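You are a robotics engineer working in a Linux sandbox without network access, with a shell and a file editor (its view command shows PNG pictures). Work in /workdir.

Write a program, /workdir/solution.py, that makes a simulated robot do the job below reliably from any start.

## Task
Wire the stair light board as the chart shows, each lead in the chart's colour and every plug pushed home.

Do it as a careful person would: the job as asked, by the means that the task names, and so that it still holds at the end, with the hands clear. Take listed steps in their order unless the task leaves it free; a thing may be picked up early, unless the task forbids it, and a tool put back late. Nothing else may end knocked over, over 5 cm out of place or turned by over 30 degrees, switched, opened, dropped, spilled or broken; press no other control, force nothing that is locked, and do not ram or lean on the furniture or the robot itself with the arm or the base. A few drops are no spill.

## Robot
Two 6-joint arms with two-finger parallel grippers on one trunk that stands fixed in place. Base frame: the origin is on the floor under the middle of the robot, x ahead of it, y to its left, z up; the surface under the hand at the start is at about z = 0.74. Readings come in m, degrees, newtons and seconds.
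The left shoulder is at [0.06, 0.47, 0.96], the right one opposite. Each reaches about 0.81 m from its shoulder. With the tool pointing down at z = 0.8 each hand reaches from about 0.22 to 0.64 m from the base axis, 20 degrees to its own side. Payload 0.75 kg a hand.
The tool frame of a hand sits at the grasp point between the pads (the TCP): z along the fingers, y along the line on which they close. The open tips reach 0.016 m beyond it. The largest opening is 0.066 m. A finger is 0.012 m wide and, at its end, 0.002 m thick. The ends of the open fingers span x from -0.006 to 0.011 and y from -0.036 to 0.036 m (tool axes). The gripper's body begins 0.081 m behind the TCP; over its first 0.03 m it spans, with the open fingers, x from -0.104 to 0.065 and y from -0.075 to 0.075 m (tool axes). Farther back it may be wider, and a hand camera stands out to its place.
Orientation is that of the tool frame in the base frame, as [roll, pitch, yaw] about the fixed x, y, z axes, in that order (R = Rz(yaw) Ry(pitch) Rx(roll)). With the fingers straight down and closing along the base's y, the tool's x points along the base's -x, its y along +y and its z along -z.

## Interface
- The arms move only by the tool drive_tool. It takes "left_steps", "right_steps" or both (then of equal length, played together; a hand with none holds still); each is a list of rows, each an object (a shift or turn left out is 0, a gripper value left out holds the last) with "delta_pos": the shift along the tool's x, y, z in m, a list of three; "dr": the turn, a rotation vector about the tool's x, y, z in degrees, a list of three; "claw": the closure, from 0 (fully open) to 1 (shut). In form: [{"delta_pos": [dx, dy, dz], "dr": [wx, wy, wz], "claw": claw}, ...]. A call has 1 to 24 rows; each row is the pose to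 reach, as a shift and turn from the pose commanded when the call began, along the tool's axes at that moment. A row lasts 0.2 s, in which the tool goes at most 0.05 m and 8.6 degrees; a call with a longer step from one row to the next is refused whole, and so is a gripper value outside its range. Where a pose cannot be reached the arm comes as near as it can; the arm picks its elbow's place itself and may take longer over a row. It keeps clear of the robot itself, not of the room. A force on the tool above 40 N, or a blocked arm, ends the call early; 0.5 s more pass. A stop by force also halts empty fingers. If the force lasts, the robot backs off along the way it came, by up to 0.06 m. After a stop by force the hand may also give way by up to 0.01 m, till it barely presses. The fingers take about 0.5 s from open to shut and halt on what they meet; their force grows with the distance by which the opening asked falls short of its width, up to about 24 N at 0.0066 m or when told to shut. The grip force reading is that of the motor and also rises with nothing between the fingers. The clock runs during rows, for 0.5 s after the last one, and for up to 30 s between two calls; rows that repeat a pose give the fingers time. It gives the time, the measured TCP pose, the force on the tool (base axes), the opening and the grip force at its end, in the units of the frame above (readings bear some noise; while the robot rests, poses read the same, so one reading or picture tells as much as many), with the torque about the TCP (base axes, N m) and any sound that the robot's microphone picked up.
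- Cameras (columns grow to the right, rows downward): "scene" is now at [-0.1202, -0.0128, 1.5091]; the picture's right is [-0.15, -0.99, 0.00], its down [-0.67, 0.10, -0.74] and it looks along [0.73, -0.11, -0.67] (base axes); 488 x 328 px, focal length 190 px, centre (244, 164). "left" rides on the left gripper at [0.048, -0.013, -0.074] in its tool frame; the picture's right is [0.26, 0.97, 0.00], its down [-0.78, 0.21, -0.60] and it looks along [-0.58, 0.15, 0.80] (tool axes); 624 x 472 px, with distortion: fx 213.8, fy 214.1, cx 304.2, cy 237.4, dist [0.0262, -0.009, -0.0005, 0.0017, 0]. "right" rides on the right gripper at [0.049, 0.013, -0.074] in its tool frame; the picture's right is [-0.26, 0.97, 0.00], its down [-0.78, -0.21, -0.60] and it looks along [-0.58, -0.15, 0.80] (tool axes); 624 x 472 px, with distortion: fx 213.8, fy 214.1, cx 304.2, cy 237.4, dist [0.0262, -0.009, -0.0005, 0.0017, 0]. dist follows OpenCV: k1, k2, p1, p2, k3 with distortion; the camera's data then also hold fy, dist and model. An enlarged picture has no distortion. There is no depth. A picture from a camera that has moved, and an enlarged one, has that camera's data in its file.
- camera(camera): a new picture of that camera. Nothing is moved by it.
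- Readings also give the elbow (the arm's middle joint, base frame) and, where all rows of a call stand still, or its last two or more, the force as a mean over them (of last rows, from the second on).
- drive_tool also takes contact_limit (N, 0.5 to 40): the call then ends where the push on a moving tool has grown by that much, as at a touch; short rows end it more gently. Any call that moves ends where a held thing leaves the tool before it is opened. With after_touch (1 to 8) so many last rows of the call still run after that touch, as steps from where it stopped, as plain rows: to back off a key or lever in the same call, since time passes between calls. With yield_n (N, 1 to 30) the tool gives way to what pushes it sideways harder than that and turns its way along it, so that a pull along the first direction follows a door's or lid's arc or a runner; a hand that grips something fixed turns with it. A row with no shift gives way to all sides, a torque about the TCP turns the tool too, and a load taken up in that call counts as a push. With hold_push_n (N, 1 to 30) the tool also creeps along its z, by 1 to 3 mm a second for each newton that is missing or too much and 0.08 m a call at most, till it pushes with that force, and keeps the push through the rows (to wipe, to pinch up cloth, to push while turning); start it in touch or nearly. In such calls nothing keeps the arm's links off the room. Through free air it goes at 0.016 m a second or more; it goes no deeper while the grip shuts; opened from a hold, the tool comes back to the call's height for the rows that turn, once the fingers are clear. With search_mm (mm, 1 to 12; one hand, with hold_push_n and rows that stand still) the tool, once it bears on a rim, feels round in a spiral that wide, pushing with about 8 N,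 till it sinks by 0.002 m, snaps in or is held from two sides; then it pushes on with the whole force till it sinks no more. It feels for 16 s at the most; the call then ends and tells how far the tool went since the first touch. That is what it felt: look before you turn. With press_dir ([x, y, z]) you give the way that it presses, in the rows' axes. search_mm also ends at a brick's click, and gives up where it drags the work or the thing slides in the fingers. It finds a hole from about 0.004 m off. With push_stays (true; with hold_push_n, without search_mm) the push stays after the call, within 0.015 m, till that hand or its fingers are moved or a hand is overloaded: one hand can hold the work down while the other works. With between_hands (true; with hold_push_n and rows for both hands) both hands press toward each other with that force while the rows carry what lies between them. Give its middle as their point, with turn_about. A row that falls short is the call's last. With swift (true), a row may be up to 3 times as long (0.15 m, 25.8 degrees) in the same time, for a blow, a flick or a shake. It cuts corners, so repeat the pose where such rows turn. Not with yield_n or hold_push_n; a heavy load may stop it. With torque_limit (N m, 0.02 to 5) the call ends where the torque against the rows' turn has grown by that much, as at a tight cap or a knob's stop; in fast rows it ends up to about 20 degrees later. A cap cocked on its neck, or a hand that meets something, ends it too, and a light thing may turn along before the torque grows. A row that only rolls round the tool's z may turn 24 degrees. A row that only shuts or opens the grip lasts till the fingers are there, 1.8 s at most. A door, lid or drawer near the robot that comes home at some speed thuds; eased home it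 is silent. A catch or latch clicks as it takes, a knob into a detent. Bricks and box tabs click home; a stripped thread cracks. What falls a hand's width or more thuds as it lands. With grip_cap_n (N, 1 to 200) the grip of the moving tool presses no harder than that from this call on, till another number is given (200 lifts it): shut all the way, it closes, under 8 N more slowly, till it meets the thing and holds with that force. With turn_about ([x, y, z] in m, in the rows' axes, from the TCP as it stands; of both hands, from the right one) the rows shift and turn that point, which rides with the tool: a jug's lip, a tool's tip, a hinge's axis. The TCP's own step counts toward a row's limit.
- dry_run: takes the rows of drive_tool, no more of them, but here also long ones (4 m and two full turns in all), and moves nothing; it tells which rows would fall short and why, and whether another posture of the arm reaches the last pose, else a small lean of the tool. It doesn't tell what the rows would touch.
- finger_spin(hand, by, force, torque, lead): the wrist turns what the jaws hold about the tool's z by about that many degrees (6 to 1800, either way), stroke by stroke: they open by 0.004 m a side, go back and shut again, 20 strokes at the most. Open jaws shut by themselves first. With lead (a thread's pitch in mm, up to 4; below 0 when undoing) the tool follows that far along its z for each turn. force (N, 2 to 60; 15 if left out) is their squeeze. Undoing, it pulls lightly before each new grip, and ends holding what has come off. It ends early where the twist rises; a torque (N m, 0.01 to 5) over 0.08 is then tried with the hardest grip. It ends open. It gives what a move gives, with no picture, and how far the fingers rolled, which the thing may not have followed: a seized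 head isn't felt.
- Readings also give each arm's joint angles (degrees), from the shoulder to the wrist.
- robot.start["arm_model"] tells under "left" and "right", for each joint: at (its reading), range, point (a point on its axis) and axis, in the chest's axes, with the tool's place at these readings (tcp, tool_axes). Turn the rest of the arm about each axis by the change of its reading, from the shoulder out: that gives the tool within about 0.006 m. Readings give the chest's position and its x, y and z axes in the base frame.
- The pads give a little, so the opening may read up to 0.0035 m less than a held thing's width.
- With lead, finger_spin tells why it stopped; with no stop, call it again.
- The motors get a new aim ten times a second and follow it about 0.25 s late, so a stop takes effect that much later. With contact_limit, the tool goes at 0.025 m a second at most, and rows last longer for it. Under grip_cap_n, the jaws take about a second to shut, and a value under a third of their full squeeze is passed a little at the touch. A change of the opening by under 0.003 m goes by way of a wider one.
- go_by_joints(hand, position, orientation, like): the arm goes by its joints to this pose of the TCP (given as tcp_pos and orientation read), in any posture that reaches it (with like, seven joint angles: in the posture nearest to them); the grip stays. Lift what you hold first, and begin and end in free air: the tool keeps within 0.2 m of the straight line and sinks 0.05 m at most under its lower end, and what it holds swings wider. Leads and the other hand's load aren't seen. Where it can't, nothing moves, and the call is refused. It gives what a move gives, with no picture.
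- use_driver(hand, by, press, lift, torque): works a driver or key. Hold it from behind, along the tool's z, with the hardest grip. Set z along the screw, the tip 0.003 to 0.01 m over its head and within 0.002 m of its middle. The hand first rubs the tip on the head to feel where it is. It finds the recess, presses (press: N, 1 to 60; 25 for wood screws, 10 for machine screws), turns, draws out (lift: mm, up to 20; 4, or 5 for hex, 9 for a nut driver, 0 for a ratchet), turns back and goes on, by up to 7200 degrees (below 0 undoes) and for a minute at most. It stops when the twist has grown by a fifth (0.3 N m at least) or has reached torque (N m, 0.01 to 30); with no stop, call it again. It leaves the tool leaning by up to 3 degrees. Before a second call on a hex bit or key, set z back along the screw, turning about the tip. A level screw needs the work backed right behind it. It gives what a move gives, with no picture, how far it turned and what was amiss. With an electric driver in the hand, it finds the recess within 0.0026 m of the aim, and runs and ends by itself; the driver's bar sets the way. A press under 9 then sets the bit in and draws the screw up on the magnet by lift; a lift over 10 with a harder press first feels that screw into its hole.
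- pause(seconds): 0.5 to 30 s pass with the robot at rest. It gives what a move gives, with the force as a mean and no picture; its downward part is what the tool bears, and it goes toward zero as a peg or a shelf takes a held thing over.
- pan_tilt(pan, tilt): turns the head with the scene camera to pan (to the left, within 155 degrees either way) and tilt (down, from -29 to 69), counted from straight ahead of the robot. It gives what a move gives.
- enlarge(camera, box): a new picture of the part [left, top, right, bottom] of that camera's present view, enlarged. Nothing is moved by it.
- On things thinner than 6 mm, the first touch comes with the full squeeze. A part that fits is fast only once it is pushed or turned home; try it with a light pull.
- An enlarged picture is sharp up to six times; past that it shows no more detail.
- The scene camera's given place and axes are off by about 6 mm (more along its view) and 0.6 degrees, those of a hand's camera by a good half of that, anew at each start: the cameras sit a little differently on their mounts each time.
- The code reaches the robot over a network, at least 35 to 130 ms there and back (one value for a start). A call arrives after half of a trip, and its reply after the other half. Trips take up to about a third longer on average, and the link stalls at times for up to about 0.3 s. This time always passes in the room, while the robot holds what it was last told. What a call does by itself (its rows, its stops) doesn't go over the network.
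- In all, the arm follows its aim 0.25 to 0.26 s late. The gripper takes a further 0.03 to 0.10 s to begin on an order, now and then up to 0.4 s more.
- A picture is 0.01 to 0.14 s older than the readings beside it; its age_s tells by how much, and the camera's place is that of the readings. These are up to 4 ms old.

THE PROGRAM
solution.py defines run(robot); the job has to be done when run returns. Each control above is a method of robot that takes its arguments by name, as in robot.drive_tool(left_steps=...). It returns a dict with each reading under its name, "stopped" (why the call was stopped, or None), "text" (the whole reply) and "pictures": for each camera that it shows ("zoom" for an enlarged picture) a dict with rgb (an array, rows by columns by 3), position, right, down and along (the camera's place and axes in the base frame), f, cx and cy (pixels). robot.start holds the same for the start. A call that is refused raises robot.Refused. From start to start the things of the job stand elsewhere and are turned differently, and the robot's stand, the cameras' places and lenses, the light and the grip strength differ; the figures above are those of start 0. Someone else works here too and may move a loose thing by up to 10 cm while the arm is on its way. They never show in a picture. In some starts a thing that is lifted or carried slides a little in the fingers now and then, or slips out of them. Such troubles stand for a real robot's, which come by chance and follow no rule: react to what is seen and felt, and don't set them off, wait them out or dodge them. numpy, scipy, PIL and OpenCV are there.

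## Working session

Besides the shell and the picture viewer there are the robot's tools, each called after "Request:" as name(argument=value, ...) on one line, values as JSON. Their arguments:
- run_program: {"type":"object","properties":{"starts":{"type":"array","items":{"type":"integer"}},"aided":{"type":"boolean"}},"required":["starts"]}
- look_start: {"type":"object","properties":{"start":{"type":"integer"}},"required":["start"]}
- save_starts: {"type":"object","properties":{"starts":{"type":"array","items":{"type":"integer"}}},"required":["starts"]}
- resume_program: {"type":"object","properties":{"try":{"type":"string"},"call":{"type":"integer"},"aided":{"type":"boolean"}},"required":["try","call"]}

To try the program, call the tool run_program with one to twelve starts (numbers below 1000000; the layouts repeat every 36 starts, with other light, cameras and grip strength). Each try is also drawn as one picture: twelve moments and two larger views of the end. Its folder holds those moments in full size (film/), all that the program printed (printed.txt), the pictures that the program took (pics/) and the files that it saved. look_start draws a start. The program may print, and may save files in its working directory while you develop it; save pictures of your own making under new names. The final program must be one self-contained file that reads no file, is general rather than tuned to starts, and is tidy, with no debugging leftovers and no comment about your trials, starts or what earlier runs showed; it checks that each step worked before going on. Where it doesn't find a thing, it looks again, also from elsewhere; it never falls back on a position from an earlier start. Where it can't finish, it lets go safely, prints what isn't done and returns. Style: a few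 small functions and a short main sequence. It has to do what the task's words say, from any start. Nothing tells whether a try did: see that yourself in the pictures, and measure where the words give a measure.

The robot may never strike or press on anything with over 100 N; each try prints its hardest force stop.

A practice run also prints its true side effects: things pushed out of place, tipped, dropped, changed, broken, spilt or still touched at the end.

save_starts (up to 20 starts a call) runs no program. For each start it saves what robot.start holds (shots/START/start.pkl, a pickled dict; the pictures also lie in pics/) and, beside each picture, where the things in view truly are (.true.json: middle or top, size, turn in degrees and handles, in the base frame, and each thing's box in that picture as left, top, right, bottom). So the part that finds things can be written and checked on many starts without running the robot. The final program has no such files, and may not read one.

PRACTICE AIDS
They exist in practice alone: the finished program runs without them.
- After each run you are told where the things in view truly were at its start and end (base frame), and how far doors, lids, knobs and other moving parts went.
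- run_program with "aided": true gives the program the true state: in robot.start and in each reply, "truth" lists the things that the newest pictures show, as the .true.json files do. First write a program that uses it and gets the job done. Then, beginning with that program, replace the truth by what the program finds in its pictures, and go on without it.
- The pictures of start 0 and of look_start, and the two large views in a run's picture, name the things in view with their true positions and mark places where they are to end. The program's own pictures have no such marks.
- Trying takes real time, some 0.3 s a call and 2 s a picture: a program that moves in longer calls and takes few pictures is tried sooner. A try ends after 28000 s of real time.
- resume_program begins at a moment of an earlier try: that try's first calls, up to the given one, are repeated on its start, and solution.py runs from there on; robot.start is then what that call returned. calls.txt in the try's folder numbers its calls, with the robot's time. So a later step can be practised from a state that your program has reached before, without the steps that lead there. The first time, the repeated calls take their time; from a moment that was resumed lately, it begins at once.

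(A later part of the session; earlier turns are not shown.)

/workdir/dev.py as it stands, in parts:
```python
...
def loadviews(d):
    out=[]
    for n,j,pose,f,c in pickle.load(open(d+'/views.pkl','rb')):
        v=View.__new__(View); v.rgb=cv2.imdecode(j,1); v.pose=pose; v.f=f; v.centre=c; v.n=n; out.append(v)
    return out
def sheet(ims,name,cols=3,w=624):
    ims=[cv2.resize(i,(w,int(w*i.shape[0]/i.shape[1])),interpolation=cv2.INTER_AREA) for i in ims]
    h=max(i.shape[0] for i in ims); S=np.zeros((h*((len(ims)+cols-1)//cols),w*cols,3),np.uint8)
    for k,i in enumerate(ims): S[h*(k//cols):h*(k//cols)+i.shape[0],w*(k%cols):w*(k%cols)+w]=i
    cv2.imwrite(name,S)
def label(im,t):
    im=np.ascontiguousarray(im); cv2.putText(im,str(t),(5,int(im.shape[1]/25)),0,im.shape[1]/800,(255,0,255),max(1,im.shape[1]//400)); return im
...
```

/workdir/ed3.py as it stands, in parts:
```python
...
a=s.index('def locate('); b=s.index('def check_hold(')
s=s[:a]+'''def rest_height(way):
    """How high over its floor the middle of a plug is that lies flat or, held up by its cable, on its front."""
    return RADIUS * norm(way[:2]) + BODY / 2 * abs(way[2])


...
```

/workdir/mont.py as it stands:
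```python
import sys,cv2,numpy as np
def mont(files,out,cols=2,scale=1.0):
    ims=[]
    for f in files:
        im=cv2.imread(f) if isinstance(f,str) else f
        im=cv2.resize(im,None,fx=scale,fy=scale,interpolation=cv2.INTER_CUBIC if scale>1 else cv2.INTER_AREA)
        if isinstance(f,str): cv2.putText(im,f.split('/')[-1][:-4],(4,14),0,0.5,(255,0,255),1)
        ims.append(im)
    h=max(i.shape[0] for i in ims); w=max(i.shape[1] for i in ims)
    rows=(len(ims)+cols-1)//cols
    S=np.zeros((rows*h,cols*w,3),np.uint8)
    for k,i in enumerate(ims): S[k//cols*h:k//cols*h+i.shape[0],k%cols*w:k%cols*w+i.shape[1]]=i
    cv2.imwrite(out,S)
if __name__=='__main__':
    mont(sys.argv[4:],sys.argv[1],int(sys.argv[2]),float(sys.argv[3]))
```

Request:
run_program(starts=[83,88,91,92,99,119,127,135], aided=true)

```text
start 83: the program ran to its end; ended at 456 s after 234 calls; force stops 0; side effects: none; picture: runs/036_start83/film.png
truly, at the start (base frame, m): red lead middle [0.382, 0.278, 0.743]; red plug middle [0.299, 0.292, 0.746], turned -85.0 degrees; red plug middle [0.303, 0.25, 0.746], turned -85.0 degrees; red lead middle [0.351, -0.226, 0.743]; red plug middle [0.272, -0.2, 0.746], turned -93.0 degrees; red plug middle [0.269, -0.242, 0.746], turned -93.0 degrees; yellow lead middle [0.49, 0.355, 0.743]; yellow plug middle [0.409, 0.376, 0.746], turned -90.0 degrees; yellow plug middle [0.409, 0.334, 0.746], turned -90.0 degrees; yellow lead middle [0.509, -0.211, 0.743]; yellow plug middle [0.429, -0.19, 0.746], turned -90.0 degrees; yellow plug middle [0.429, -0.231, 0.746], turned -90.0 degrees; red lead middle [0.573, 0.445, 0.743]; red plug middle [0.495, 0.474, 0.746], turned -96.0 degrees; red plug middle [0.49, 0.432, 0.746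], turned -96.0 degrees; blue lead middle [0.479, -0.375, 0.743]
truly, at the end (base frame, m): red lead middle [0.286, 0.097, 0.809]; red plug middle [0.255, 0.138, 0.789], turned 174.0 degrees; red plug middle [0.256, 0.065, 0.788], turned 26.0 degrees; red lead middle [0.351, -0.226, 0.743]; red plug middle [0.272, -0.2, 0.746], turned -93.0 degrees; red plug middle [0.269, -0.242, 0.746], turned -93.0 degrees; yellow lead middle [0.49, 0.355, 0.743]; yellow plug middle [0.409, 0.376, 0.746], turned -90.0 degrees; yellow plug middle [0.409, 0.334, 0.746], turned -90.0 degrees; yellow lead middle [0.509, -0.211, 0.743]; yellow plug middle [0.429, -0.19, 0.746], turned -90.0 degrees; yellow plug middle [0.429, -0.231, 0.746], turned -90.0 degrees; red lead middle [0.573, 0.445, 0.743]; red plug middle [0.495, 0.474, 0.746], turned -96.0 degrees; red plug middle [0.49, 0.432, 0.746], turned -96.0 degrees; blue lead middle [0.27, -0.004, 0.859]
0 troubles 234 calls 1053 s

start 88: the program ran to its end; ended at 494 s after 278 calls; force stops 0; side effects: none; picture: runs/036_start88/film.png
truly, at the start (base frame, m): red lead middle [0.416, 0.196, 0.743]; red plug middle [0.332, 0.198, 0.746], turned -78.0 degrees; red plug middle [0.341, 0.158, 0.746], turned -77.0 degrees; red lead middle [0.336, -0.34, 0.743]; red plug middle [0.253, -0.354, 0.746], turned -66.0 degrees; red plug middle [0.271, -0.393, 0.746], turned -66.0 degrees; yellow lead middle [0.486, 0.242, 0.743]; yellow plug middle [0.407, 0.271, 0.746], turned -96.0 degrees; yellow plug middle [0.403, 0.23, 0.746], turned -94.0 degrees; yellow lead middle [0.408, -0.327, 0.743]; yellow plug middle [0.33, -0.295, 0.746], turned -98.0 degrees; yellow plug middle [0.326, -0.338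, 0.746], turned -97.0 degrees; red lead middle [0.455, 0.343, 0.743]; red plug middle [0.374, 0.365, 0.746], turned -91.0 degrees; red plug middle [0.374, 0.323, 0.746], turned -91.0 degrees; blue lead middle [0.401, -0.497, 0.743]
truly, at the end (base frame, m): red lead middle [0.416, 0.196, 0.743]; red plug middle [0.332, 0.198, 0.746], turned -78.0 degrees; red plug middle [0.341, 0.158, 0.746], turned -77.0 degrees; red lead middle [0.336, -0.34, 0.743]; red plug middle [0.253, -0.354, 0.746], turned -66.0 degrees; red plug middle [0.271, -0.393, 0.746], turned -66.0 degrees; yellow lead middle [0.486, 0.242, 0.743]; yellow plug middle [0.407, 0.271, 0.746], turned -96.0 degrees; yellow plug middle [0.403, 0.23, 0.746], turned -94.0 degrees; yellow lead middle [0.408, -0.327, 0.743]; yellow plug middle [0.33, -0.295, 0.746], turned -98.0 degrees; yellow plug middle [0.326, -0.338, 0.746], turned -97.0 degrees; red lead middle [0.238, -0.018, 0.858]; red plug middle [0.229, 0.03, 0.789], turned 148.0 degrees; red plug middle [0.233, -0.043, 0.789], turned 123.0 degrees; blue lead middle [0.238, -0.131, 0.829]
blue lead: the fingers did not get round the plug
1 troubles 278 calls 1104 s

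start 91: the program ran to its end; ended at 451 s after 257 calls; force stops 0; side effects: none; picture: runs/036_start91/film.png
truly, at the start (base frame, m): red lead middle [0.335, 0.311, 0.743]; red plug middle [0.26, 0.349, 0.746], turned -102.0 degrees; red plug middle [0.251, 0.308, 0.746], turned -102.0 degrees; red lead middle [0.376, -0.23, 0.743]; red plug middle [0.292, -0.219, 0.746], turned -83.0 degrees; red plug middle [0.298, -0.26, 0.746], turned -83.0 degrees; yellow lead middle [0.334, 0.47, 0.743]; yellow plug middle [0.254, 0.447, 0.746], turned -59.0 degrees; yellow plug middle [0.275, 0.411, 0.746], turned -60.0 degrees; yellow lead middle [0.485, -0.153, 0.743]; yellow plug middle [0.407, -0.124, 0.746], turned -95.0 degrees; yellow plug middle [0.403, -0.166, 0.746], turned -95.0 degrees; red lead middle [0.501, 0.53, 0.743]; red plug middle [0.419, 0.512, 0.746], turned -63.0 degrees; red plug middle [0.438, 0.475, 0.746], turned -63.0 degrees; blue lead middle [0.544, -0.396, 0.743]
truly, at the end (base frame, m): red lead middle [0.259, 0.165, 0.843]; red plug middle [0.264, 0.185, 0.79], turned -168.0 degrees; red plug middle [0.266, 0.112, 0.789], turned 92.0 degrees; red lead middle [0.376, -0.23, 0.743]; red plug middle [0.292, -0.219, 0.746], turned -83.0 degrees; red plug middle [0.298, -0.26, 0.746], turned -83.0 degrees; yellow lead middle [0.334, 0.47, 0.743]; yellow plug middle [0.254, 0.447, 0.746], turned -59.0 degrees; yellow plug middle [0.275, 0.412, 0.746], turned -59.0 degrees; yellow lead middle [0.485, -0.153, 0.743]; yellow plug middle [0.407, -0.124, 0.746], turned -95.0 degrees; yellow plug middle [0.403, -0.166, 0.746], turned -95.0 degrees; red lead middle [0.501, 0.53, 0.743]; red plug middle [0.419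, 0.512, 0.746], turned -63.0 degrees; red plug middle [0.438, 0.475, 0.746], turned -63.0 degrees; blue lead middle [0.286, 0.046, 0.857]
0 troubles 257 calls 1009 s

start 92: the program ran to its end; ended at 815 s after 496 calls; force stops 0; side effects: none; picture: runs/036_start92/film.png
truly, at the start (base frame, m): red lead middle [0.374, 0.296, 0.743]; red plug middle [0.291, 0.3, 0.746], turned -78.0 degrees; red plug middle [0.299, 0.259, 0.746], turned -78.0 degrees; red lead middle [0.356, -0.18, 0.743]; red plug middle [0.273, -0.195, 0.746], turned -65.0 degrees; red plug middle [0.291, -0.233, 0.746], turned -65.0 degrees; yellow lead middle [0.457, 0.351, 0.743]; yellow plug middle [0.379, 0.38, 0.746], turned -96.0 degrees; yellow plug middle [0.374, 0.338, 0.746], turned -96.0 degrees; yellow lead middle [0.532, -0.208, 0.743]; yellow plug middle [0.454, -0.178, 0.746], turned -96.0 degrees; yellow plug middle [0.449, -0.22, 0.746], turned -96.0 degrees; red lead middle [0.458, 0.43, 0.743]; red plug middle [0.39, 0.478, 0.746], turned -110.0 degrees; red plug middle [0.375, 0.438, 0.746], turned -110.0 degrees; blue lead middle [0.422, -0.383, 0.743]
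truly, at the end (base frame, m): red lead middle [0.251, 0.074, 0.832]; red plug middle [0.237, 0.131, 0.789], turned 171.0 degrees; red plug middle [0.239, 0.058, 0.789], turned 132.0 degrees; red lead middle [0.356, -0.18, 0.743]; red plug middle [0.273, -0.195, 0.746], turned -65.0 degrees; yellow lead middle [0.457, 0.351, 0.743]; yellow plug middle [0.379, 0.38, 0.746], turned -96.0 degrees; yellow plug middle [0.374, 0.338, 0.746], turned -96.0 degrees; yellow lead middle [0.532, -0.208, 0.743]; yellow plug middle [0.454, -0.178, 0.746], turned -96.0 degrees; yellow plug middle [0.449, -0.22, 0.746], turned -96.0 degrees; red lead middle [0.458, 0.43, 0.743]; red plug middle [0.39, 0.478, 0.746], turned -110.0 degrees; red plug middle [0.375, 0.438, 0.746], turned -110.0 degrees; blue lead middle [0.225, -0.025, 0.821]; blue plug middle [0.24, 0.014, 0.789], turned -57.0 degrees
blue lead: the blue plug has slipped in the fingers
blue lead: the blue plug was not made out over its socket
un(robot)
         ~~~~^^^^^^^
  File "solution.py", line 1916, in _run
    snap(rig, scene)
    ~~~~^^^^^^^^^^^^
  File "solution.py", line 1884, in snap
    if sum('TROUBLE' in n for n in NOTES) >= MAXTROUBLE or len(LOG) > MAXCALLS: raise SystemError('dev limit')
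                                                                                ^^^^^^^^^^^^^^^^^^^^^^^^^^^^^^
SystemError: dev limit

3 troubles 496 calls 1712 s

start 99: the program ran to its end; ended at 575 s after 366 calls; force stops 0; side effects: none; picture: runs/036_start99/film.png
truly, at the start (base frame, m): red lead middle [0.448, 0.195, 0.743]; red plug middle [0.373, 0.233, 0.746], turned -102.0 degrees; red plug middle [0.365, 0.192, 0.746], turned -102.0 degrees; red lead middle [0.495, -0.387, 0.743]; red plug middle [0.442, -0.322, 0.746], turned -127.0 degrees; red plug middle [0.417, -0.356, 0.746], turned -127.0 degrees; yellow lead middle [0.43, 0.333, 0.743]; yellow plug middle [0.347, 0.321, 0.746], turned -67.0 degrees; yellow plug middle [0.364, 0.282, 0.746], turned -67.0 degrees; yellow lead middle [0.328, -0.313, 0.743]; yellow plug middle [0.265, -0.257, 0.746], turned -117.0 degrees; yellow plug middle [0.246, -0.295, 0.746], turned -117.0 degrees; red lead middle [0.506, 0.365, 0.743]; red plug middle [0.44, 0.417, 0.746], turned -114.0 degrees; red plug middle [0.424, 0.379, 0.746], turned -113.0 degrees; blue lead middle [0.45, -0.401, 0.744]
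truly, at the end (base frame, m): red lead middle [0.448, 0.195, 0.743]; red plug middle [0.373, 0.233, 0.746], turned -102.0 degrees; red plug middle [0.365, 0.192, 0.746], turned -102.0 degrees; red lead middle [0.409, -0.396, 0.747]; red plug middle [0.435, -0.316, 0.746], turned -31.0 degrees; red plug middle [0.468, -0.339, 0.746], turned -30.0 degrees; yellow lead middle [0.43, 0.333, 0.743]; yellow plug middle [0.347, 0.321, 0.746], turned -67.0 degrees; yellow plug middle [0.364, 0.282, 0.746], turned -67.0 degrees; yellow lead middle [0.328, -0.313, 0.743]; yellow plug middle [0.265, -0.257, 0.746], turned -117.0 degrees; yellow plug middle [0.246, -0.295, 0.746], turned -117.0 degrees; red lead middle [0.244, 0.013, 0.861]; red plug middle [0.25, -0.009, 0.788], turned 96.0 degrees; red plug middle [0.25, 0.064, 0.789], turned -176.0 degrees; blue lead middle [0.219, -0.087, 0.851]
0 troubles 366 calls 1204 s

start 119: the program ran to its end; ended at 467 s after 253 calls; force stops 0; side effects: none; picture: runs/036_start119/film.png
truly, at the start (base frame, m): red lead middle [0.382, 0.278, 0.743]; red plug middle [0.299, 0.292, 0.746], turned -85.0 degrees; red plug middle [0.303, 0.25, 0.746], turned -85.0 degrees; red lead middle [0.351, -0.225, 0.743]; red plug middle [0.272, -0.2, 0.746], turned -93.0 degrees; red plug middle [0.269, -0.242, 0.746], turned -93.0 degrees; yellow lead middle [0.49, 0.355, 0.743]; yellow plug middle [0.409, 0.376, 0.746], turned -90.0 degrees; yellow plug middle [0.409, 0.334, 0.746], turned -90.0 degrees; yellow lead middle [0.509, -0.211, 0.743]; yellow plug middle [0.429, -0.189, 0.746], turned -90.0 degrees; yellow plug middle [0.429, -0.231, 0.746], turned -90.0 degrees; red lead middle [0.573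, 0.445, 0.743]; red plug middle [0.494, 0.474, 0.746], turned -96.0 degrees; red plug middle [0.49, 0.432, 0.746], turned -96.0 degrees; blue lead middle [0.479, -0.375, 0.743]
truly, at the end (base frame, m): red lead middle [0.286, 0.1, 0.813]; red plug middle [0.255, 0.138, 0.789], turned -168.0 degrees; red plug middle [0.256, 0.065, 0.788], turned 66.0 degrees; red lead middle [0.351, -0.225, 0.743]; red plug middle [0.272, -0.2, 0.746], turned -93.0 degrees; red plug middle [0.269, -0.242, 0.746], turned -93.0 degrees; yellow lead middle [0.49, 0.355, 0.743]; yellow plug middle [0.409, 0.376, 0.746], turned -90.0 degrees; yellow plug middle [0.409, 0.334, 0.746], turned -90.0 degrees; yellow lead middle [0.509, -0.211, 0.743]; yellow plug middle [0.429, -0.189, 0.746], turned -90.0 degrees; yellow plug middle [0.429, -0.231, 0.746], turned -90.0 degrees; red lead middle [0.573, 0.445, 0.743]; red plug middle [0.494, 0.474, 0.746], turned -96.0 degrees; red plug middle [0.49, 0.432, 0.746], turned -96.0 degrees; blue lead middle [0.28, -0.003, 0.852]
0 troubles 253 calls 1107 s

start 127: the program ran to its end; ended at 472 s after 258 calls; force stops 0; side effects: none; picture: runs/036_start127/film.png
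truly, at the start (base frame, m): red lead middle [0.335, 0.311, 0.743]; red plug middle [0.26, 0.349, 0.746], turned -102.0 degrees; red plug middle [0.251, 0.308, 0.746], turned -102.0 degrees; red lead middle [0.376, -0.23, 0.743]; red plug middle [0.292, -0.219, 0.746], turned -83.0 degrees; red plug middle [0.298, -0.26, 0.746], turned -83.0 degrees; yellow lead middle [0.334, 0.47, 0.743]; yellow plug middle [0.254, 0.447, 0.746], turned -59.0 degrees; yellow plug middle [0.275, 0.411, 0.746], turned -60.0 degrees; yellow lead middle [0.485, -0.153, 0.743]; yellow plug middle [0.407, -0.124, 0.746], turned -95.0 degrees; yellow plug middle [0.403, -0.166, 0.746], turned -95.0 degrees; red lead middle [0.501, 0.53, 0.743]; red plug middle [0.419, 0.512, 0.746], turned -63.0 degrees; red plug middle [0.438, 0.475, 0.746], turned -63.0 degrees; blue lead middle [0.544, -0.396, 0.743]
truly, at the end (base frame, m): red lead middle [0.258, 0.151, 0.846]; red plug middle [0.264, 0.185, 0.789], turned 178.0 degrees; red plug middle [0.266, 0.112, 0.789], turned -147.0 degrees; red lead middle [0.376, -0.23, 0.743]; red plug middle [0.292, -0.219, 0.746], turned -83.0 degrees; red plug middle [0.298, -0.26, 0.746], turned -83.0 degrees; yellow lead middle [0.334, 0.47, 0.743]; yellow plug middle [0.254, 0.447, 0.746], turned -59.0 degrees; yellow plug middle [0.275, 0.411, 0.746], turned -59.0 degrees; yellow lead middle [0.485, -0.153, 0.743]; yellow plug middle [0.407, -0.124, 0.746], turned -95.0 degrees; yellow plug middle [0.403, -0.166, 0.746], turned -95.0 degrees; red lead middle [0.501, 0.53, 0.743]; red plug middle [0.419, 0.512, 0.746], turned -63.0 degrees; red plug middle [0.438, 0.475, 0.746], turned -63.0 degrees; blue lead middle [0.287, 0.045, 0.856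]
0 troubles 258 calls 1094 s

start 135: the program ran to its end; ended at 578 s after 364 calls; force stops 0; side effects: red lead is still touched; picture: runs/036_start135/film.png
truly, at the start (base frame, m): red lead middle [0.448, 0.195, 0.743]; red plug middle [0.373, 0.233, 0.746], turned -102.0 degrees; red plug middle [0.365, 0.192, 0.746], turned -102.0 degrees; red lead middle [0.495, -0.387, 0.743]; red plug middle [0.442, -0.322, 0.746], turned -127.0 degrees; red plug middle [0.417, -0.356, 0.746], turned -127.0 degrees; yellow lead middle [0.43, 0.333, 0.743]; yellow plug middle [0.347, 0.321, 0.746], turned -67.0 degrees; yellow plug middle [0.364, 0.282, 0.746], turned -67.0 degrees; yellow lead middle [0.328, -0.313, 0.743]; yellow plug middle [0.265, -0.257, 0.746], turned -117.0 degrees; yellow plug middle [0.246, -0.295, 0.746], turned -117.0 degrees; red lead middle [0.506, 0.365, 0.743]; red plug middle [0.44, 0.417, 0.746], turned -114.0 degrees; red plug middle [0.424, 0.379, 0.746], turned -113.0 degrees; blue lead middle [0.45, -0.401, 0.744]
truly, at the end (base frame, m): red lead middle [0.448, 0.195, 0.743]; red plug middle [0.373, 0.233, 0.746], turned -102.0 degrees; red plug middle [0.365, 0.192, 0.746], turned -102.0 degrees; red lead middle [0.423, -0.393, 0.747]; red plug middle [0.439, -0.318, 0.746], turned -31.0 degrees; red plug middle [0.46, -0.317, 0.746], turned -12.0 degrees; yellow lead middle [0.432, 0.334, 0.743]; yellow plug middle [0.351, 0.323, 0.746], turned -63.0 degrees; yellow plug middle [0.364, 0.282, 0.746], turned -67.0 degrees; yellow lead middle [0.328, -0.313, 0.743]; yellow plug middle [0.265, -0.257, 0.746], turned -117.0 degrees; yellow plug middle [0.246, -0.295, 0.746], turned -117.0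 degrees; red lead middle [0.213, 0.028, 0.835]; red plug middle [0.25, -0.009, 0.789], turned -43.0 degrees; red plug middle [0.25, 0.064, 0.789], turned 165.0 degrees; blue lead middle [0.221, -0.086, 0.831]
0 troubles 364 calls 1301 s
```

```bash
cd /workdir; for s in 83 88 91 92 99 119 127 135; do echo == $s; grep -E "loop|CLEAR|TROUBLE|STOPPED|LAY AGAIN" runs/036_start$s/notes.txt | grep -v " 0 0$" | sed 's/array//g; s/np.int64//g' | cut -c1-190; done
```

```text
== 83
[230] CLEAR True
[234] CLEAR True
== 88
[220] TROUBLE the fingers did not get round the plug
[274] loop red 89 (([0.214 , 0.0699, 0.7984]), ([0.218 , 0.0899, 0.8124]), ([0.2169, 0.0836, 0.8022]), (0))
[274] loop blue 210 (([ 0.21  , -0.1521,  0.8384]), ([ 0.218 , -0.1081,  0.8584]), ([ 0.2141, -0.1312,  0.8495]), (0))
[274] CLEAR True
[278] loop red 90 (([0.214 , 0.0699, 0.7984]), ([0.218 , 0.0899, 0.8124]), ([0.2169, 0.0836, 0.8023]), (0))
[278] loop blue 212 (([ 0.21  , -0.1521,  0.8384]), ([ 0.218 , -0.1101,  0.8584]), ([ 0.2142, -0.1312,  0.8493]), (0))
[278] CLEAR True
== 91
[57] DRAW CLEAR
[230] loop red 800 (([0.182 , 0.1258, 0.7966]), ([0.218 , 0.1918, 0.8386]), ([0.2008, 0.1506, 0.8218]), (305))
[234] at loop ([-0.1, -1.0, 3.8], [('red lead', ([0.232, 0.155, 0.82 ]), ([0.188, 0.111, 0.811]), ([0.265, 0.185, 0.824]))])
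[236] gripped loop 0.0003 ([-0.1, 1.7, 0.1], [('red lead', ([0.232, 0.154, 0.82 ]), ([0.187, 0.111, 0.811]), ([0.265, 0.184, 0.82 ]))])
[238] carried loop ([-16.2, 12.3, -1.8], [('red lead', ([0.279, 0.157, 0.84 ]), ([0.261, 0.111, 0.817]), ([0.315, 0.18 , 0.851]))])
[244] loop after ([0.0, 0.0, 0.4], [('red lead', ([0.259, 0.165, 0.843]), ([0.238, 0.111, 0.817]), ([0.268, 0.193, 0.857]))])
[253] CLEAR True
[257] CLEAR True
== 92
[232] TROUBLE the blue plug has slipped in the fingers
[267] TROUBLE the blue plug was not made out over its socket
[359] loop red 25 (([0.218 , 0.1703, 0.7955]), ([0.218 , 0.1863, 0.8075]), ([0.218 , 0.1788, 0.8008]), (0))
[359] loop yellow 5 (([0.212 , 0.0043, 0.8435]), ([0.212 , 0.0103, 0.8455]), ([0.212 , 0.0075, 0.8447]), (0))
[359] loop blue 1250 (([ 0.186 , -0.0477,  0.8095]), ([0.218 , 0.0183, 0.8495]), ([ 0.2013, -0.0172,  0.8343]), (398))
[364] at loop ([0.3, 2.1, 4.1], [('blue lead', ([ 0.224, -0.024,  0.817]), ([ 0.199, -0.051,  0.819]), ([0.248, 0.017, 0.83 ]))])
[366] gripped loop 0.0 ([0.0, 4.3, 2.5], [('blue lead', ([ 0.225, -0.025,  0.821]), ([ 0.205, -0.054,  0.821]), ([0.246, 0.016, 0.839]))])
[368] carried loop ([-8.8, -12.3, -0.1], [('blue lead', ([ 0.225, -0.025,  0.821]), ([ 0.205, -0.054,  0.821]), ([0.246, 0.016, 0.839]))])
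[374] loop after ([1.6, -0.4, 1.1], [('blue lead', ([ 0.225, -0.025,  0.821]), ([ 0.205, -0.054,  0.821]), ([0.246, 0.016, 0.839]))])
[383] loop red 20 (([0.218 , 0.1703, 0.7955]), ([0.218 , 0.1863, 0.8095]), ([0.218 , 0.1784, 0.8014]), (0))
[383] loop yellow 3 (([0.212 , 0.0063, 0.8455]), ([0.212 , 0.0083, 0.8475]), ([0.212 , 0.007 , 0.8461]), (0))
[383] loop blue 1251 (([ 0.186 , -0.0477,  0.8115]), ([0.218 , 0.0183, 0.8495]), ([ 0.2011, -0.0175,  0.8344]), (408))
[387] at loop ([1.0, 1.4, 3.6], [('blue lead', ([ 0.224, -0.024,  0.818]), ([ 0.2  , -0.051,  0.819]), ([0.248, 0.016, 0.83 ]))])
[389] gripped loop 0.0 ([-0.9, -3.3, 2.4], [('blue lead', ([ 0.225, -0.025,  0.821]), ([ 0.204, -0.054,  0.821]), ([0.246, 0.016, 0.838]))])
[391] carried loop ([-7.8, -14.3, 0.3], [('blue lead', ([ 0.225, -0.025,  0.821]), ([ 0.204, -0.054,  0.821]), ([0.246, 0.016, 0.838]))])
[397] loop after ([0.7, 0.1, -0.5], [('blue lead', ([ 0.225, -0.025,  0.821]), ([ 0.204, -0.054,  0.821]), ([0.246, 0.016, 0.838]))])
[406] loop red 22 (([0.218 , 0.1703, 0.7955]), ([0.218 , 0.1863, 0.8095]), ([0.218 , 0.1787, 0.8018]), (0))
[406] loop yellow 3 (([0.212 , 0.0043, 0.8455]), ([0.212 , 0.0083, 0.8455]), ([0.212 , 0.0063, 0.8455]), (0))
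[406] loop blue 1264 (([ 0.186 , -0.0497,  0.8095]), ([0.218 , 0.0183, 0.8495]), ([ 0.201 , -0.0178,  0.8341]), (415))
[410] at loop ([-0.7, 2.3, 3.6], [('blue lead', ([ 0.224, -0.024,  0.817]), ([ 0.2  , -0.051,  0.819]), ([0.248, 0.016, 0.83 ]))])
[412] gripped loop 0.0002 ([-1.5, -3.5, 1.7], [('blue lead', ([ 0.225, -0.025,  0.821]), ([ 0.204, -0.054,  0.821]), ([0.246, 0.016, 0.838]))])
[414] carried loop ([-8.8, -12.4, 0.6], [('blue lead', ([ 0.225, -0.025,  0.821]), ([ 0.204, -0.054,  0.821]), ([0.246, 0.016, 0.838]))])
[420] loop after ([0.7, 0.6, -0.6], [('blue lead', ([ 0.225, -0.025,  0.821]), ([ 0.204, -0.054,  0.821]), ([0.246, 0.016, 0.838]))])
[426] CLEAR False
[430] loop red 28 (([0.218 , 0.1683, 0.7955]), ([0.218 , 0.1863, 0.8095]), ([0.218 , 0.1787, 0.8011]), (0))
[430] loop yellow 8 (([0.212 , 0.0023, 0.8435]), ([0.212 , 0.0123, 0.8475]), ([0.212 , 0.0076, 0.8452]), (0))
[430] loop blue 1243 (([ 0.186 , -0.0477,  0.8095]), ([0.218 , 0.0183, 0.8495]), ([ 0.2012, -0.0173,  0.8342]), (407))
[434] at loop ([-0.6, 2.5, 3.2], [('blue lead', ([ 0.224, -0.025,  0.818]), ([ 0.2  , -0.051,  0.819]), ([0.248, 0.016, 0.832]))])
[436] gripped loop 0.0 ([-0.4, -2.5, 2.3], [('blue lead', ([ 0.225, -0.025,  0.821]), ([ 0.204, -0.054,  0.821]), ([0.246, 0.016, 0.838]))])
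[438] carried loop ([-9.3, -13.1, 1.4], [('blue lead', ([ 0.225, -0.025,  0.821]), ([ 0.204, -0.054,  0.821]), ([0.246, 0.016, 0.838]))])
[444] loop after ([0.2, 0.4, -1.2], [('blue lead', ([ 0.225, -0.025,  0.821]), ([ 0.204, -0.054,  0.821]), ([0.246, 0.016, 0.838]))])
[453] loop red 27 (([0.218 , 0.1703, 0.7955]), ([0.218 , 0.1863, 0.8095]), ([0.218 , 0.1791, 0.8013]), (0))
[453] loop yellow 5 (([0.212 , 0.0043, 0.8435]), ([0.212 , 0.0083, 0.8455]), ([0.212 , 0.0067, 0.8447]), (0))
[453] loop blue 1244 (([ 0.186 , -0.0477,  0.8115]), ([0.218 , 0.0203, 0.8495]), ([ 0.2011, -0.0176,  0.8341]), (409))
[457] at loop ([-1.1, 2.7, 3.3], [('blue lead', ([ 0.224, -0.025,  0.819]), ([ 0.2  , -0.051,  0.819]), ([0.248, 0.016, 0.833]))])
[459] gripped loop 0.0 ([-0.9, -0.9, 2.4], [('blue lead', ([ 0.225, -0.025,  0.821]), ([ 0.204, -0.054,  0.821]), ([0.246, 0.016, 0.838]))])
[461] carried loop ([-8.7, -12.0, -0.2], [('blue lead', ([ 0.225, -0.025,  0.821]), ([ 0.204, -0.054,  0.821]), ([0.246, 0.016, 0.838]))])
[467] loop after ([0.7, -0.4, 0.4], [('blue lead', ([ 0.225, -0.025,  0.821]), ([ 0.204, -0.054,  0.821]), ([0.246, 0.016, 0.838]))])
[476] loop red 26 (([0.218 , 0.1703, 0.7955]), ([0.218 , 0.1863, 0.8075]), ([0.218 , 0.1788, 0.801 ]), (0))
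[476] loop yellow 4 (([0.212 , 0.0043, 0.8435]), ([0.212 , 0.0083, 0.8455]), ([0.212 , 0.0068, 0.845 ]), (0))
[476] loop blue 1223 (([ 0.186 , -0.0477,  0.8095]), ([0.218 , 0.0183, 0.8495]), ([ 0.2011, -0.0175,  0.8342]), (400))
[480] at loop ([-0.2, 2.0, 3.3], [('blue lead', ([ 0.224, -0.025,  0.818]), ([ 0.2  , -0.051,  0.819]), ([0.248, 0.016, 0.831]))])
[482] gripped loop 0.0 ([-0.9, -3.0, 2.8], [('blue lead', ([ 0.225, -0.025,  0.821]), ([ 0.204, -0.054,  0.821]), ([0.246, 0.016, 0.838]))])
[484] carried loop ([-9.4, -12.2, 0.8], [('blue lead', ([ 0.225, -0.025,  0.821]), ([ 0.204, -0.054,  0.821]), ([0.246, 0.016, 0.838]))])
[490] loop after ([-0.5, -0.1, -0.8], [('blue lead', ([ 0.225, -0.025,  0.821]), ([ 0.204, -0.054,  0.821]), ([0.246, 0.016, 0.838]))])
[496] CLEAR False
    if sum('TROUBLE' in n for n in NOTES) >= MAXTROUBLE or len(LOG) > MAXCALLS: raise SystemError('dev limit')
== 99
[227] loop red 747 (([ 0.186 , -0.0318,  0.8426]), ([0.218 , 0.0422, 0.8746]), ([0.2059, 0.0189, 0.8613]), (131))
[230] at loop ([0.0, -2.4, 3.4], [('red lead', ([0.221, 0.015, 0.851]), ([ 0.19 , -0.009,  0.813]), ([0.25 , 0.064, 0.879]))])
[232] gripped loop 0.0028 ([0.8, -3.6, 2.2], [('red lead', ([0.223, 0.012, 0.851]), ([ 0.187, -0.02 ,  0.813]), ([0.25 , 0.064, 0.875]))])
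[234] carried loop ([-9.2, 12.5, 0.4], [('red lead', ([0.274, 0.014, 0.849]), ([ 0.249, -0.014,  0.813]), ([0.289, 0.064, 0.882]))])
[240] loop after ([0.1, 0.4, -0.4], [('red lead', ([0.244, 0.013, 0.861]), ([ 0.238, -0.018,  0.813]), ([0.25 , 0.064, 0.889]))])
[249] loop blue 1320 (([ 0.18  , -0.1238,  0.8386]), ([ 0.218 , -0.0578,  0.8746]), ([ 0.2019, -0.0904,  0.8628]), (382))
[253] at loop ([0.6, 2.4, 3.3], [('blue lead', ([ 0.217, -0.087,  0.848]), ([ 0.18 , -0.126,  0.817]), ([ 0.25 , -0.053,  0.867]))])
[255] gripped loop 0.0 ([-0.6, -3.4, 1.8], [('blue lead', ([ 0.219, -0.087,  0.851]), ([ 0.184, -0.126,  0.817]), ([ 0.25 , -0.053,  0.874]))])
[257] carried loop ([-8.3, -8.6, 0.8], [('blue lead', ([ 0.219, -0.087,  0.851]), ([ 0.184, -0.126,  0.817]), ([ 0.25 , -0.053,  0.874]))])
[263] loop after ([3.1, 0.1, 0.5], [('blue lead', ([ 0.219, -0.087,  0.851]), ([ 0.184, -0.126,  0.817]), ([ 0.25 , -0.053,  0.874]))])
[272] loop blue 1333 (([ 0.18  , -0.1218,  0.8386]), ([ 0.218 , -0.0558,  0.8746]), ([ 0.2016, -0.0897,  0.8628]), (399))
[278] at loop ([2.4, 4.9, -4.3], [('blue lead', ([ 0.217, -0.086,  0.848]), ([ 0.179, -0.126,  0.817]), ([ 0.25 , -0.053,  0.866]))])
[280] gripped loop 0.0001 ([-0.1, 1.2, -4.1], [('blue lead', ([ 0.219, -0.087,  0.851]), ([ 0.184, -0.126,  0.817]), ([ 0.25 , -0.053,  0.874]))])
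[282] carried loop ([-8.2, -7.9, 0.7], [('blue lead', ([ 0.219, -0.087,  0.851]), ([ 0.184, -0.126,  0.817]), ([ 0.25 , -0.053,  0.874]))])
[288] loop after ([1.0, 0.4, 0.0], [('blue lead', ([ 0.219, -0.087,  0.851]), ([ 0.184, -0.126,  0.817]), ([ 0.25 , -0.053,  0.874]))])
[294] CLEAR False
[298] loop blue 1337 (([ 0.18  , -0.1238,  0.8386]), ([ 0.218 , -0.0558,  0.8746]), ([ 0.2019, -0.0897,  0.8627]), (391))
[302] at loop ([1.0, 1.5, 3.0], [('blue lead', ([ 0.217, -0.087,  0.848]), ([ 0.18 , -0.126,  0.817]), ([ 0.25 , -0.053,  0.867]))])
[304] gripped loop 0.0 ([-0.7, 0.0, 2.0], [('blue lead', ([ 0.219, -0.087,  0.851]), ([ 0.184, -0.126,  0.817]), ([ 0.25 , -0.053,  0.874]))])
[306] carried loop ([-7.1, -9.1, 0.7], [('blue lead', ([ 0.219, -0.087,  0.851]), ([ 0.184, -0.126,  0.817]), ([ 0.25 , -0.053,  0.874]))])
[312] loop after ([0.4, -0.5, -0.3], [('blue lead', ([ 0.219, -0.087,  0.851]), ([ 0.184, -0.126,  0.817]), ([ 0.25 , -0.053,  0.874]))])
[321] loop blue 1339 (([ 0.18  , -0.1238,  0.8386]), ([ 0.218 , -0.0558,  0.8746]), ([ 0.2015, -0.0901,  0.8626]), (405))
[325] at loop ([0.0, 2.0, 3.7], [('blue lead', ([ 0.217, -0.087,  0.848]), ([ 0.18 , -0.126,  0.817]), ([ 0.25 , -0.053,  0.868]))])
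[327] gripped loop 0.0 ([-0.5, -2.7, 0.7], [('blue lead', ([ 0.219, -0.087,  0.851]), ([ 0.184, -0.126,  0.817]), ([ 0.25 , -0.053,  0.874]))])
[329] carried loop ([-8.9, -8.8, -0.1], [('blue lead', ([ 0.219, -0.087,  0.851]), ([ 0.184, -0.126,  0.817]), ([ 0.25 , -0.053,  0.874]))])
[335] loop after ([0.4, 0.0, -0.1], [('blue lead', ([ 0.219, -0.087,  0.851]), ([ 0.184, -0.126,  0.817]), ([ 0.25 , -0.053,  0.874]))])
[344] loop blue 1337 (([ 0.18  , -0.1218,  0.8386]), ([ 0.218 , -0.0558,  0.8746]), ([ 0.2015, -0.0898,  0.8628]), (412))
[350] at loop ([-0.5, -0.4, -5.4], [('blue lead', ([ 0.217, -0.086,  0.848]), ([ 0.179, -0.126,  0.817]), ([ 0.25 , -0.053,  0.866]))])
[352] gripped loop 0.0 ([0.8, 1.7, -4.1], [('blue lead', ([ 0.219, -0.087,  0.851]), ([ 0.184, -0.126,  0.817]), ([ 0.25 , -0.053,  0.874]))])
[354] carried loop ([-7.5, -7.3, 1.3], [('blue lead', ([ 0.219, -0.087,  0.851]), ([ 0.184, -0.126,  0.817]), ([ 0.25 , -0.053,  0.874]))])
[360] loop after ([-0.2, 0.2, 0.6], [('blue lead', ([ 0.219, -0.087,  0.851]), ([ 0.184, -0.126,  0.817]), ([ 0.25 , -0.053,  0.874]))])
[366] CLEAR False
== 119
[249] CLEAR True
[253] CLEAR True
== 127
[57] DRAW CLEAR
[229] loop red 778 (([0.184 , 0.1243, 0.8007]), ([0.218 , 0.1723, 0.8327]), ([0.2047, 0.1455, 0.819 ]), (178))
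[235] at loop ([0.3, -0.9, -5.9], [('red lead', ([0.233, 0.145, 0.821]), ([0.189, 0.111, 0.813]), ([0.266, 0.185, 0.826]))])
[237] gripped loop 0.0011 ([1.0, -4.3, 0.9], [('red lead', ([0.234, 0.143, 0.821]), ([0.191, 0.111, 0.813]), ([0.266, 0.184, 0.826]))])
[239] carried loop ([-14.0, 11.0, -0.2], [('red lead', ([0.278, 0.148, 0.838]), ([0.248, 0.11 , 0.814]), ([0.317, 0.18 , 0.842]))])
[245] loop after ([0.7, -0.1, 0.9], [('red lead', ([0.258, 0.151, 0.846]), ([0.244, 0.111, 0.826]), ([0.27 , 0.18 , 0.862]))])
[254] CLEAR True
[258] CLEAR True
== 135
[226] loop red 1771 (([ 0.18  , -0.0056,  0.8245]), ([0.218 , 0.0584, 0.8605]), ([0.1998, 0.0261, 0.8432]), (639))
[230] at loop ([-0.5, -1.0, 3.7], [('red lead', ([0.213, 0.029, 0.832]), ([ 0.17 , -0.009,  0.817]), ([0.25 , 0.064, 0.835]))])
[232] gripped loop 0.0003 ([0.6, -1.7, 1.4], [('red lead', ([0.213, 0.029, 0.838]), ([ 0.171, -0.009,  0.817]), ([0.25 , 0.064, 0.851]))])
[234] carried loop ([-8.9, 11.4, 0.3], [('red lead', ([0.213, 0.029, 0.838]), ([ 0.171, -0.009,  0.817]), ([0.25 , 0.064, 0.851]))])
[240] loop after ([0.8, -0.9, 0.2], [('red lead', ([0.213, 0.029, 0.838]), ([ 0.171, -0.009,  0.817]), ([0.25 , 0.064, 0.851]))])
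[249] loop red 1772 (([ 0.18  , -0.0056,  0.8245]), ([0.218 , 0.0584, 0.8585]), ([0.1995, 0.0263, 0.8427]), (656))
[253] at loop ([0.5, -1.5, 3.6], [('red lead', ([0.213, 0.029, 0.832]), ([ 0.17 , -0.009,  0.817]), ([0.25 , 0.064, 0.835]))])
[255] gripped loop 0.0001 ([0.0, 1.2, 2.0], [('red lead', ([0.213, 0.029, 0.837]), ([ 0.171, -0.009,  0.817]), ([0.25 , 0.064, 0.85 ]))])
[257] carried loop ([-8.8, 11.1, -0.1], [('red lead', ([0.213, 0.029, 0.837]), ([ 0.171, -0.009,  0.817]), ([0.25 , 0.064, 0.85 ]))])
[263] loop after ([0.4, -0.9, 0.3], [('red lead', ([0.213, 0.029, 0.837]), ([ 0.171, -0.009,  0.817]), ([0.25 , 0.064, 0.85 ]))])
[272] loop red 1753 (([ 0.18  , -0.0056,  0.8225]), ([0.218 , 0.0584, 0.8585]), ([0.1996, 0.0262, 0.8416]), (647))
[276] at loop ([0.9, -2.6, 3.3], [('red lead', ([0.213, 0.029, 0.832]), ([ 0.17 , -0.009,  0.817]), ([0.25 , 0.064, 0.835]))])
[278] gripped loop 0.0 ([-0.3, 1.4, 2.7], [('red lead', ([0.213, 0.028, 0.837]), ([ 0.171, -0.009,  0.817]), ([0.25 , 0.064, 0.849]))])
[280] carried loop ([-9.8, 12.5, 0.9], [('red lead', ([0.213, 0.028, 0.837]), ([ 0.171, -0.009,  0.817]), ([0.25 , 0.064, 0.849]))])
[286] loop after ([-0.1, -0.4, 0.2], [('red lead', ([0.213, 0.028, 0.837]), ([ 0.171, -0.009,  0.817]), ([0.25 , 0.064, 0.849]))])
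[292] CLEAR False
[296] loop red 1788 (([ 0.18  , -0.0056,  0.8225]), ([0.218 , 0.0564, 0.8565]), ([0.1998, 0.0256, 0.841 ]), (648))
[302] at loop ([-0.2, 0.3, -3.7], [('red lead', ([0.213, 0.027, 0.831]), ([ 0.174, -0.009,  0.817]), ([0.25 , 0.064, 0.835]))])
[304] gripped loop 0.0 ([2.1, -6.0, -3.3], [('red lead', ([0.213, 0.028, 0.835]), ([ 0.171, -0.009,  0.817]), ([0.25 , 0.064, 0.846]))])
[306] carried loop ([-8.4, 12.7, -0.6], [('red lead', ([0.213, 0.028, 0.835]), ([ 0.171, -0.009,  0.817]), ([0.25 , 0.064, 0.846]))])
[312] loop after ([-0.2, 0.0, 1.1], [('red lead', ([0.213, 0.028, 0.835]), ([ 0.171, -0.009,  0.817]), ([0.25 , 0.064, 0.846]))])
[321] loop red 1817 (([ 0.18  , -0.0076,  0.8205]), ([0.218 , 0.0564, 0.8565]), ([0.1997, 0.0257, 0.8391]), (666))
[325] at loop ([0.1, -1.4, 3.7], [('red lead', ([0.213, 0.028, 0.831]), ([ 0.174, -0.009,  0.817]), ([0.25 , 0.064, 0.835]))])
[327] gripped loop 0.0 ([-0.9, 2.9, 1.7], [('red lead', ([0.213, 0.028, 0.835]), ([ 0.171, -0.009,  0.817]), ([0.25 , 0.064, 0.846]))])
[329] carried loop ([-9.1, 13.0, 0.3], [('red lead', ([0.213, 0.028, 0.835]), ([ 0.171, -0.009,  0.817]), ([0.25 , 0.064, 0.846]))])
[335] loop after ([-0.2, 0.4, -0.4], [('red lead', ([0.213, 0.028, 0.835]), ([ 0.171, -0.009,  0.817]), ([0.25 , 0.064, 0.846]))])
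[344] loop red 1810 (([ 0.18  , -0.0076,  0.8205]), ([0.218 , 0.0584, 0.8565]), ([0.1996, 0.0258, 0.839 ]), (669))
[348] at loop ([0.8, -2.3, 4.0], [('red lead', ([0.213, 0.028, 0.831]), ([ 0.171, -0.009,  0.817]), ([0.25 , 0.064, 0.836]))])
[350] gripped loop 0.0 ([-0.8, 2.1, 1.0], [('red lead', ([0.213, 0.028, 0.835]), ([ 0.17 , -0.009,  0.817]), ([0.25 , 0.064, 0.846]))])
[352] carried loop ([-9.8, 11.8, 0.4], [('red lead', ([0.213, 0.028, 0.835]), ([ 0.17 , -0.009,  0.817]), ([0.25 , 0.064, 0.846]))])
[358] loop after ([0.0, -0.1, -1.0], [('red lead', ([0.213, 0.028, 0.835]), ([ 0.17 , -0.009,  0.817]), ([0.25 , 0.064, 0.846]))])
[364] CLEAR False
```

```bash
cd /workdir && python3 - <<'E'
exec(open('dev.py').read())
ims=[]
for s,ns in ((92,(357,358,364,366)),(99,(247,248,253,255)),(135,(224,225,230,232)),(91,(228,229,234,238))):
    V={v.n:v for v in loadviews('runs/036_start%d'%s)}
    ims+=[label(cv2.resize(V[n].rgb[:,:,::-1],(624,472)),'%d %d'%(s,n)) for n in ns]
sheet(ims,'v/a.png',4,480)
E
```

```text
(no output)
```

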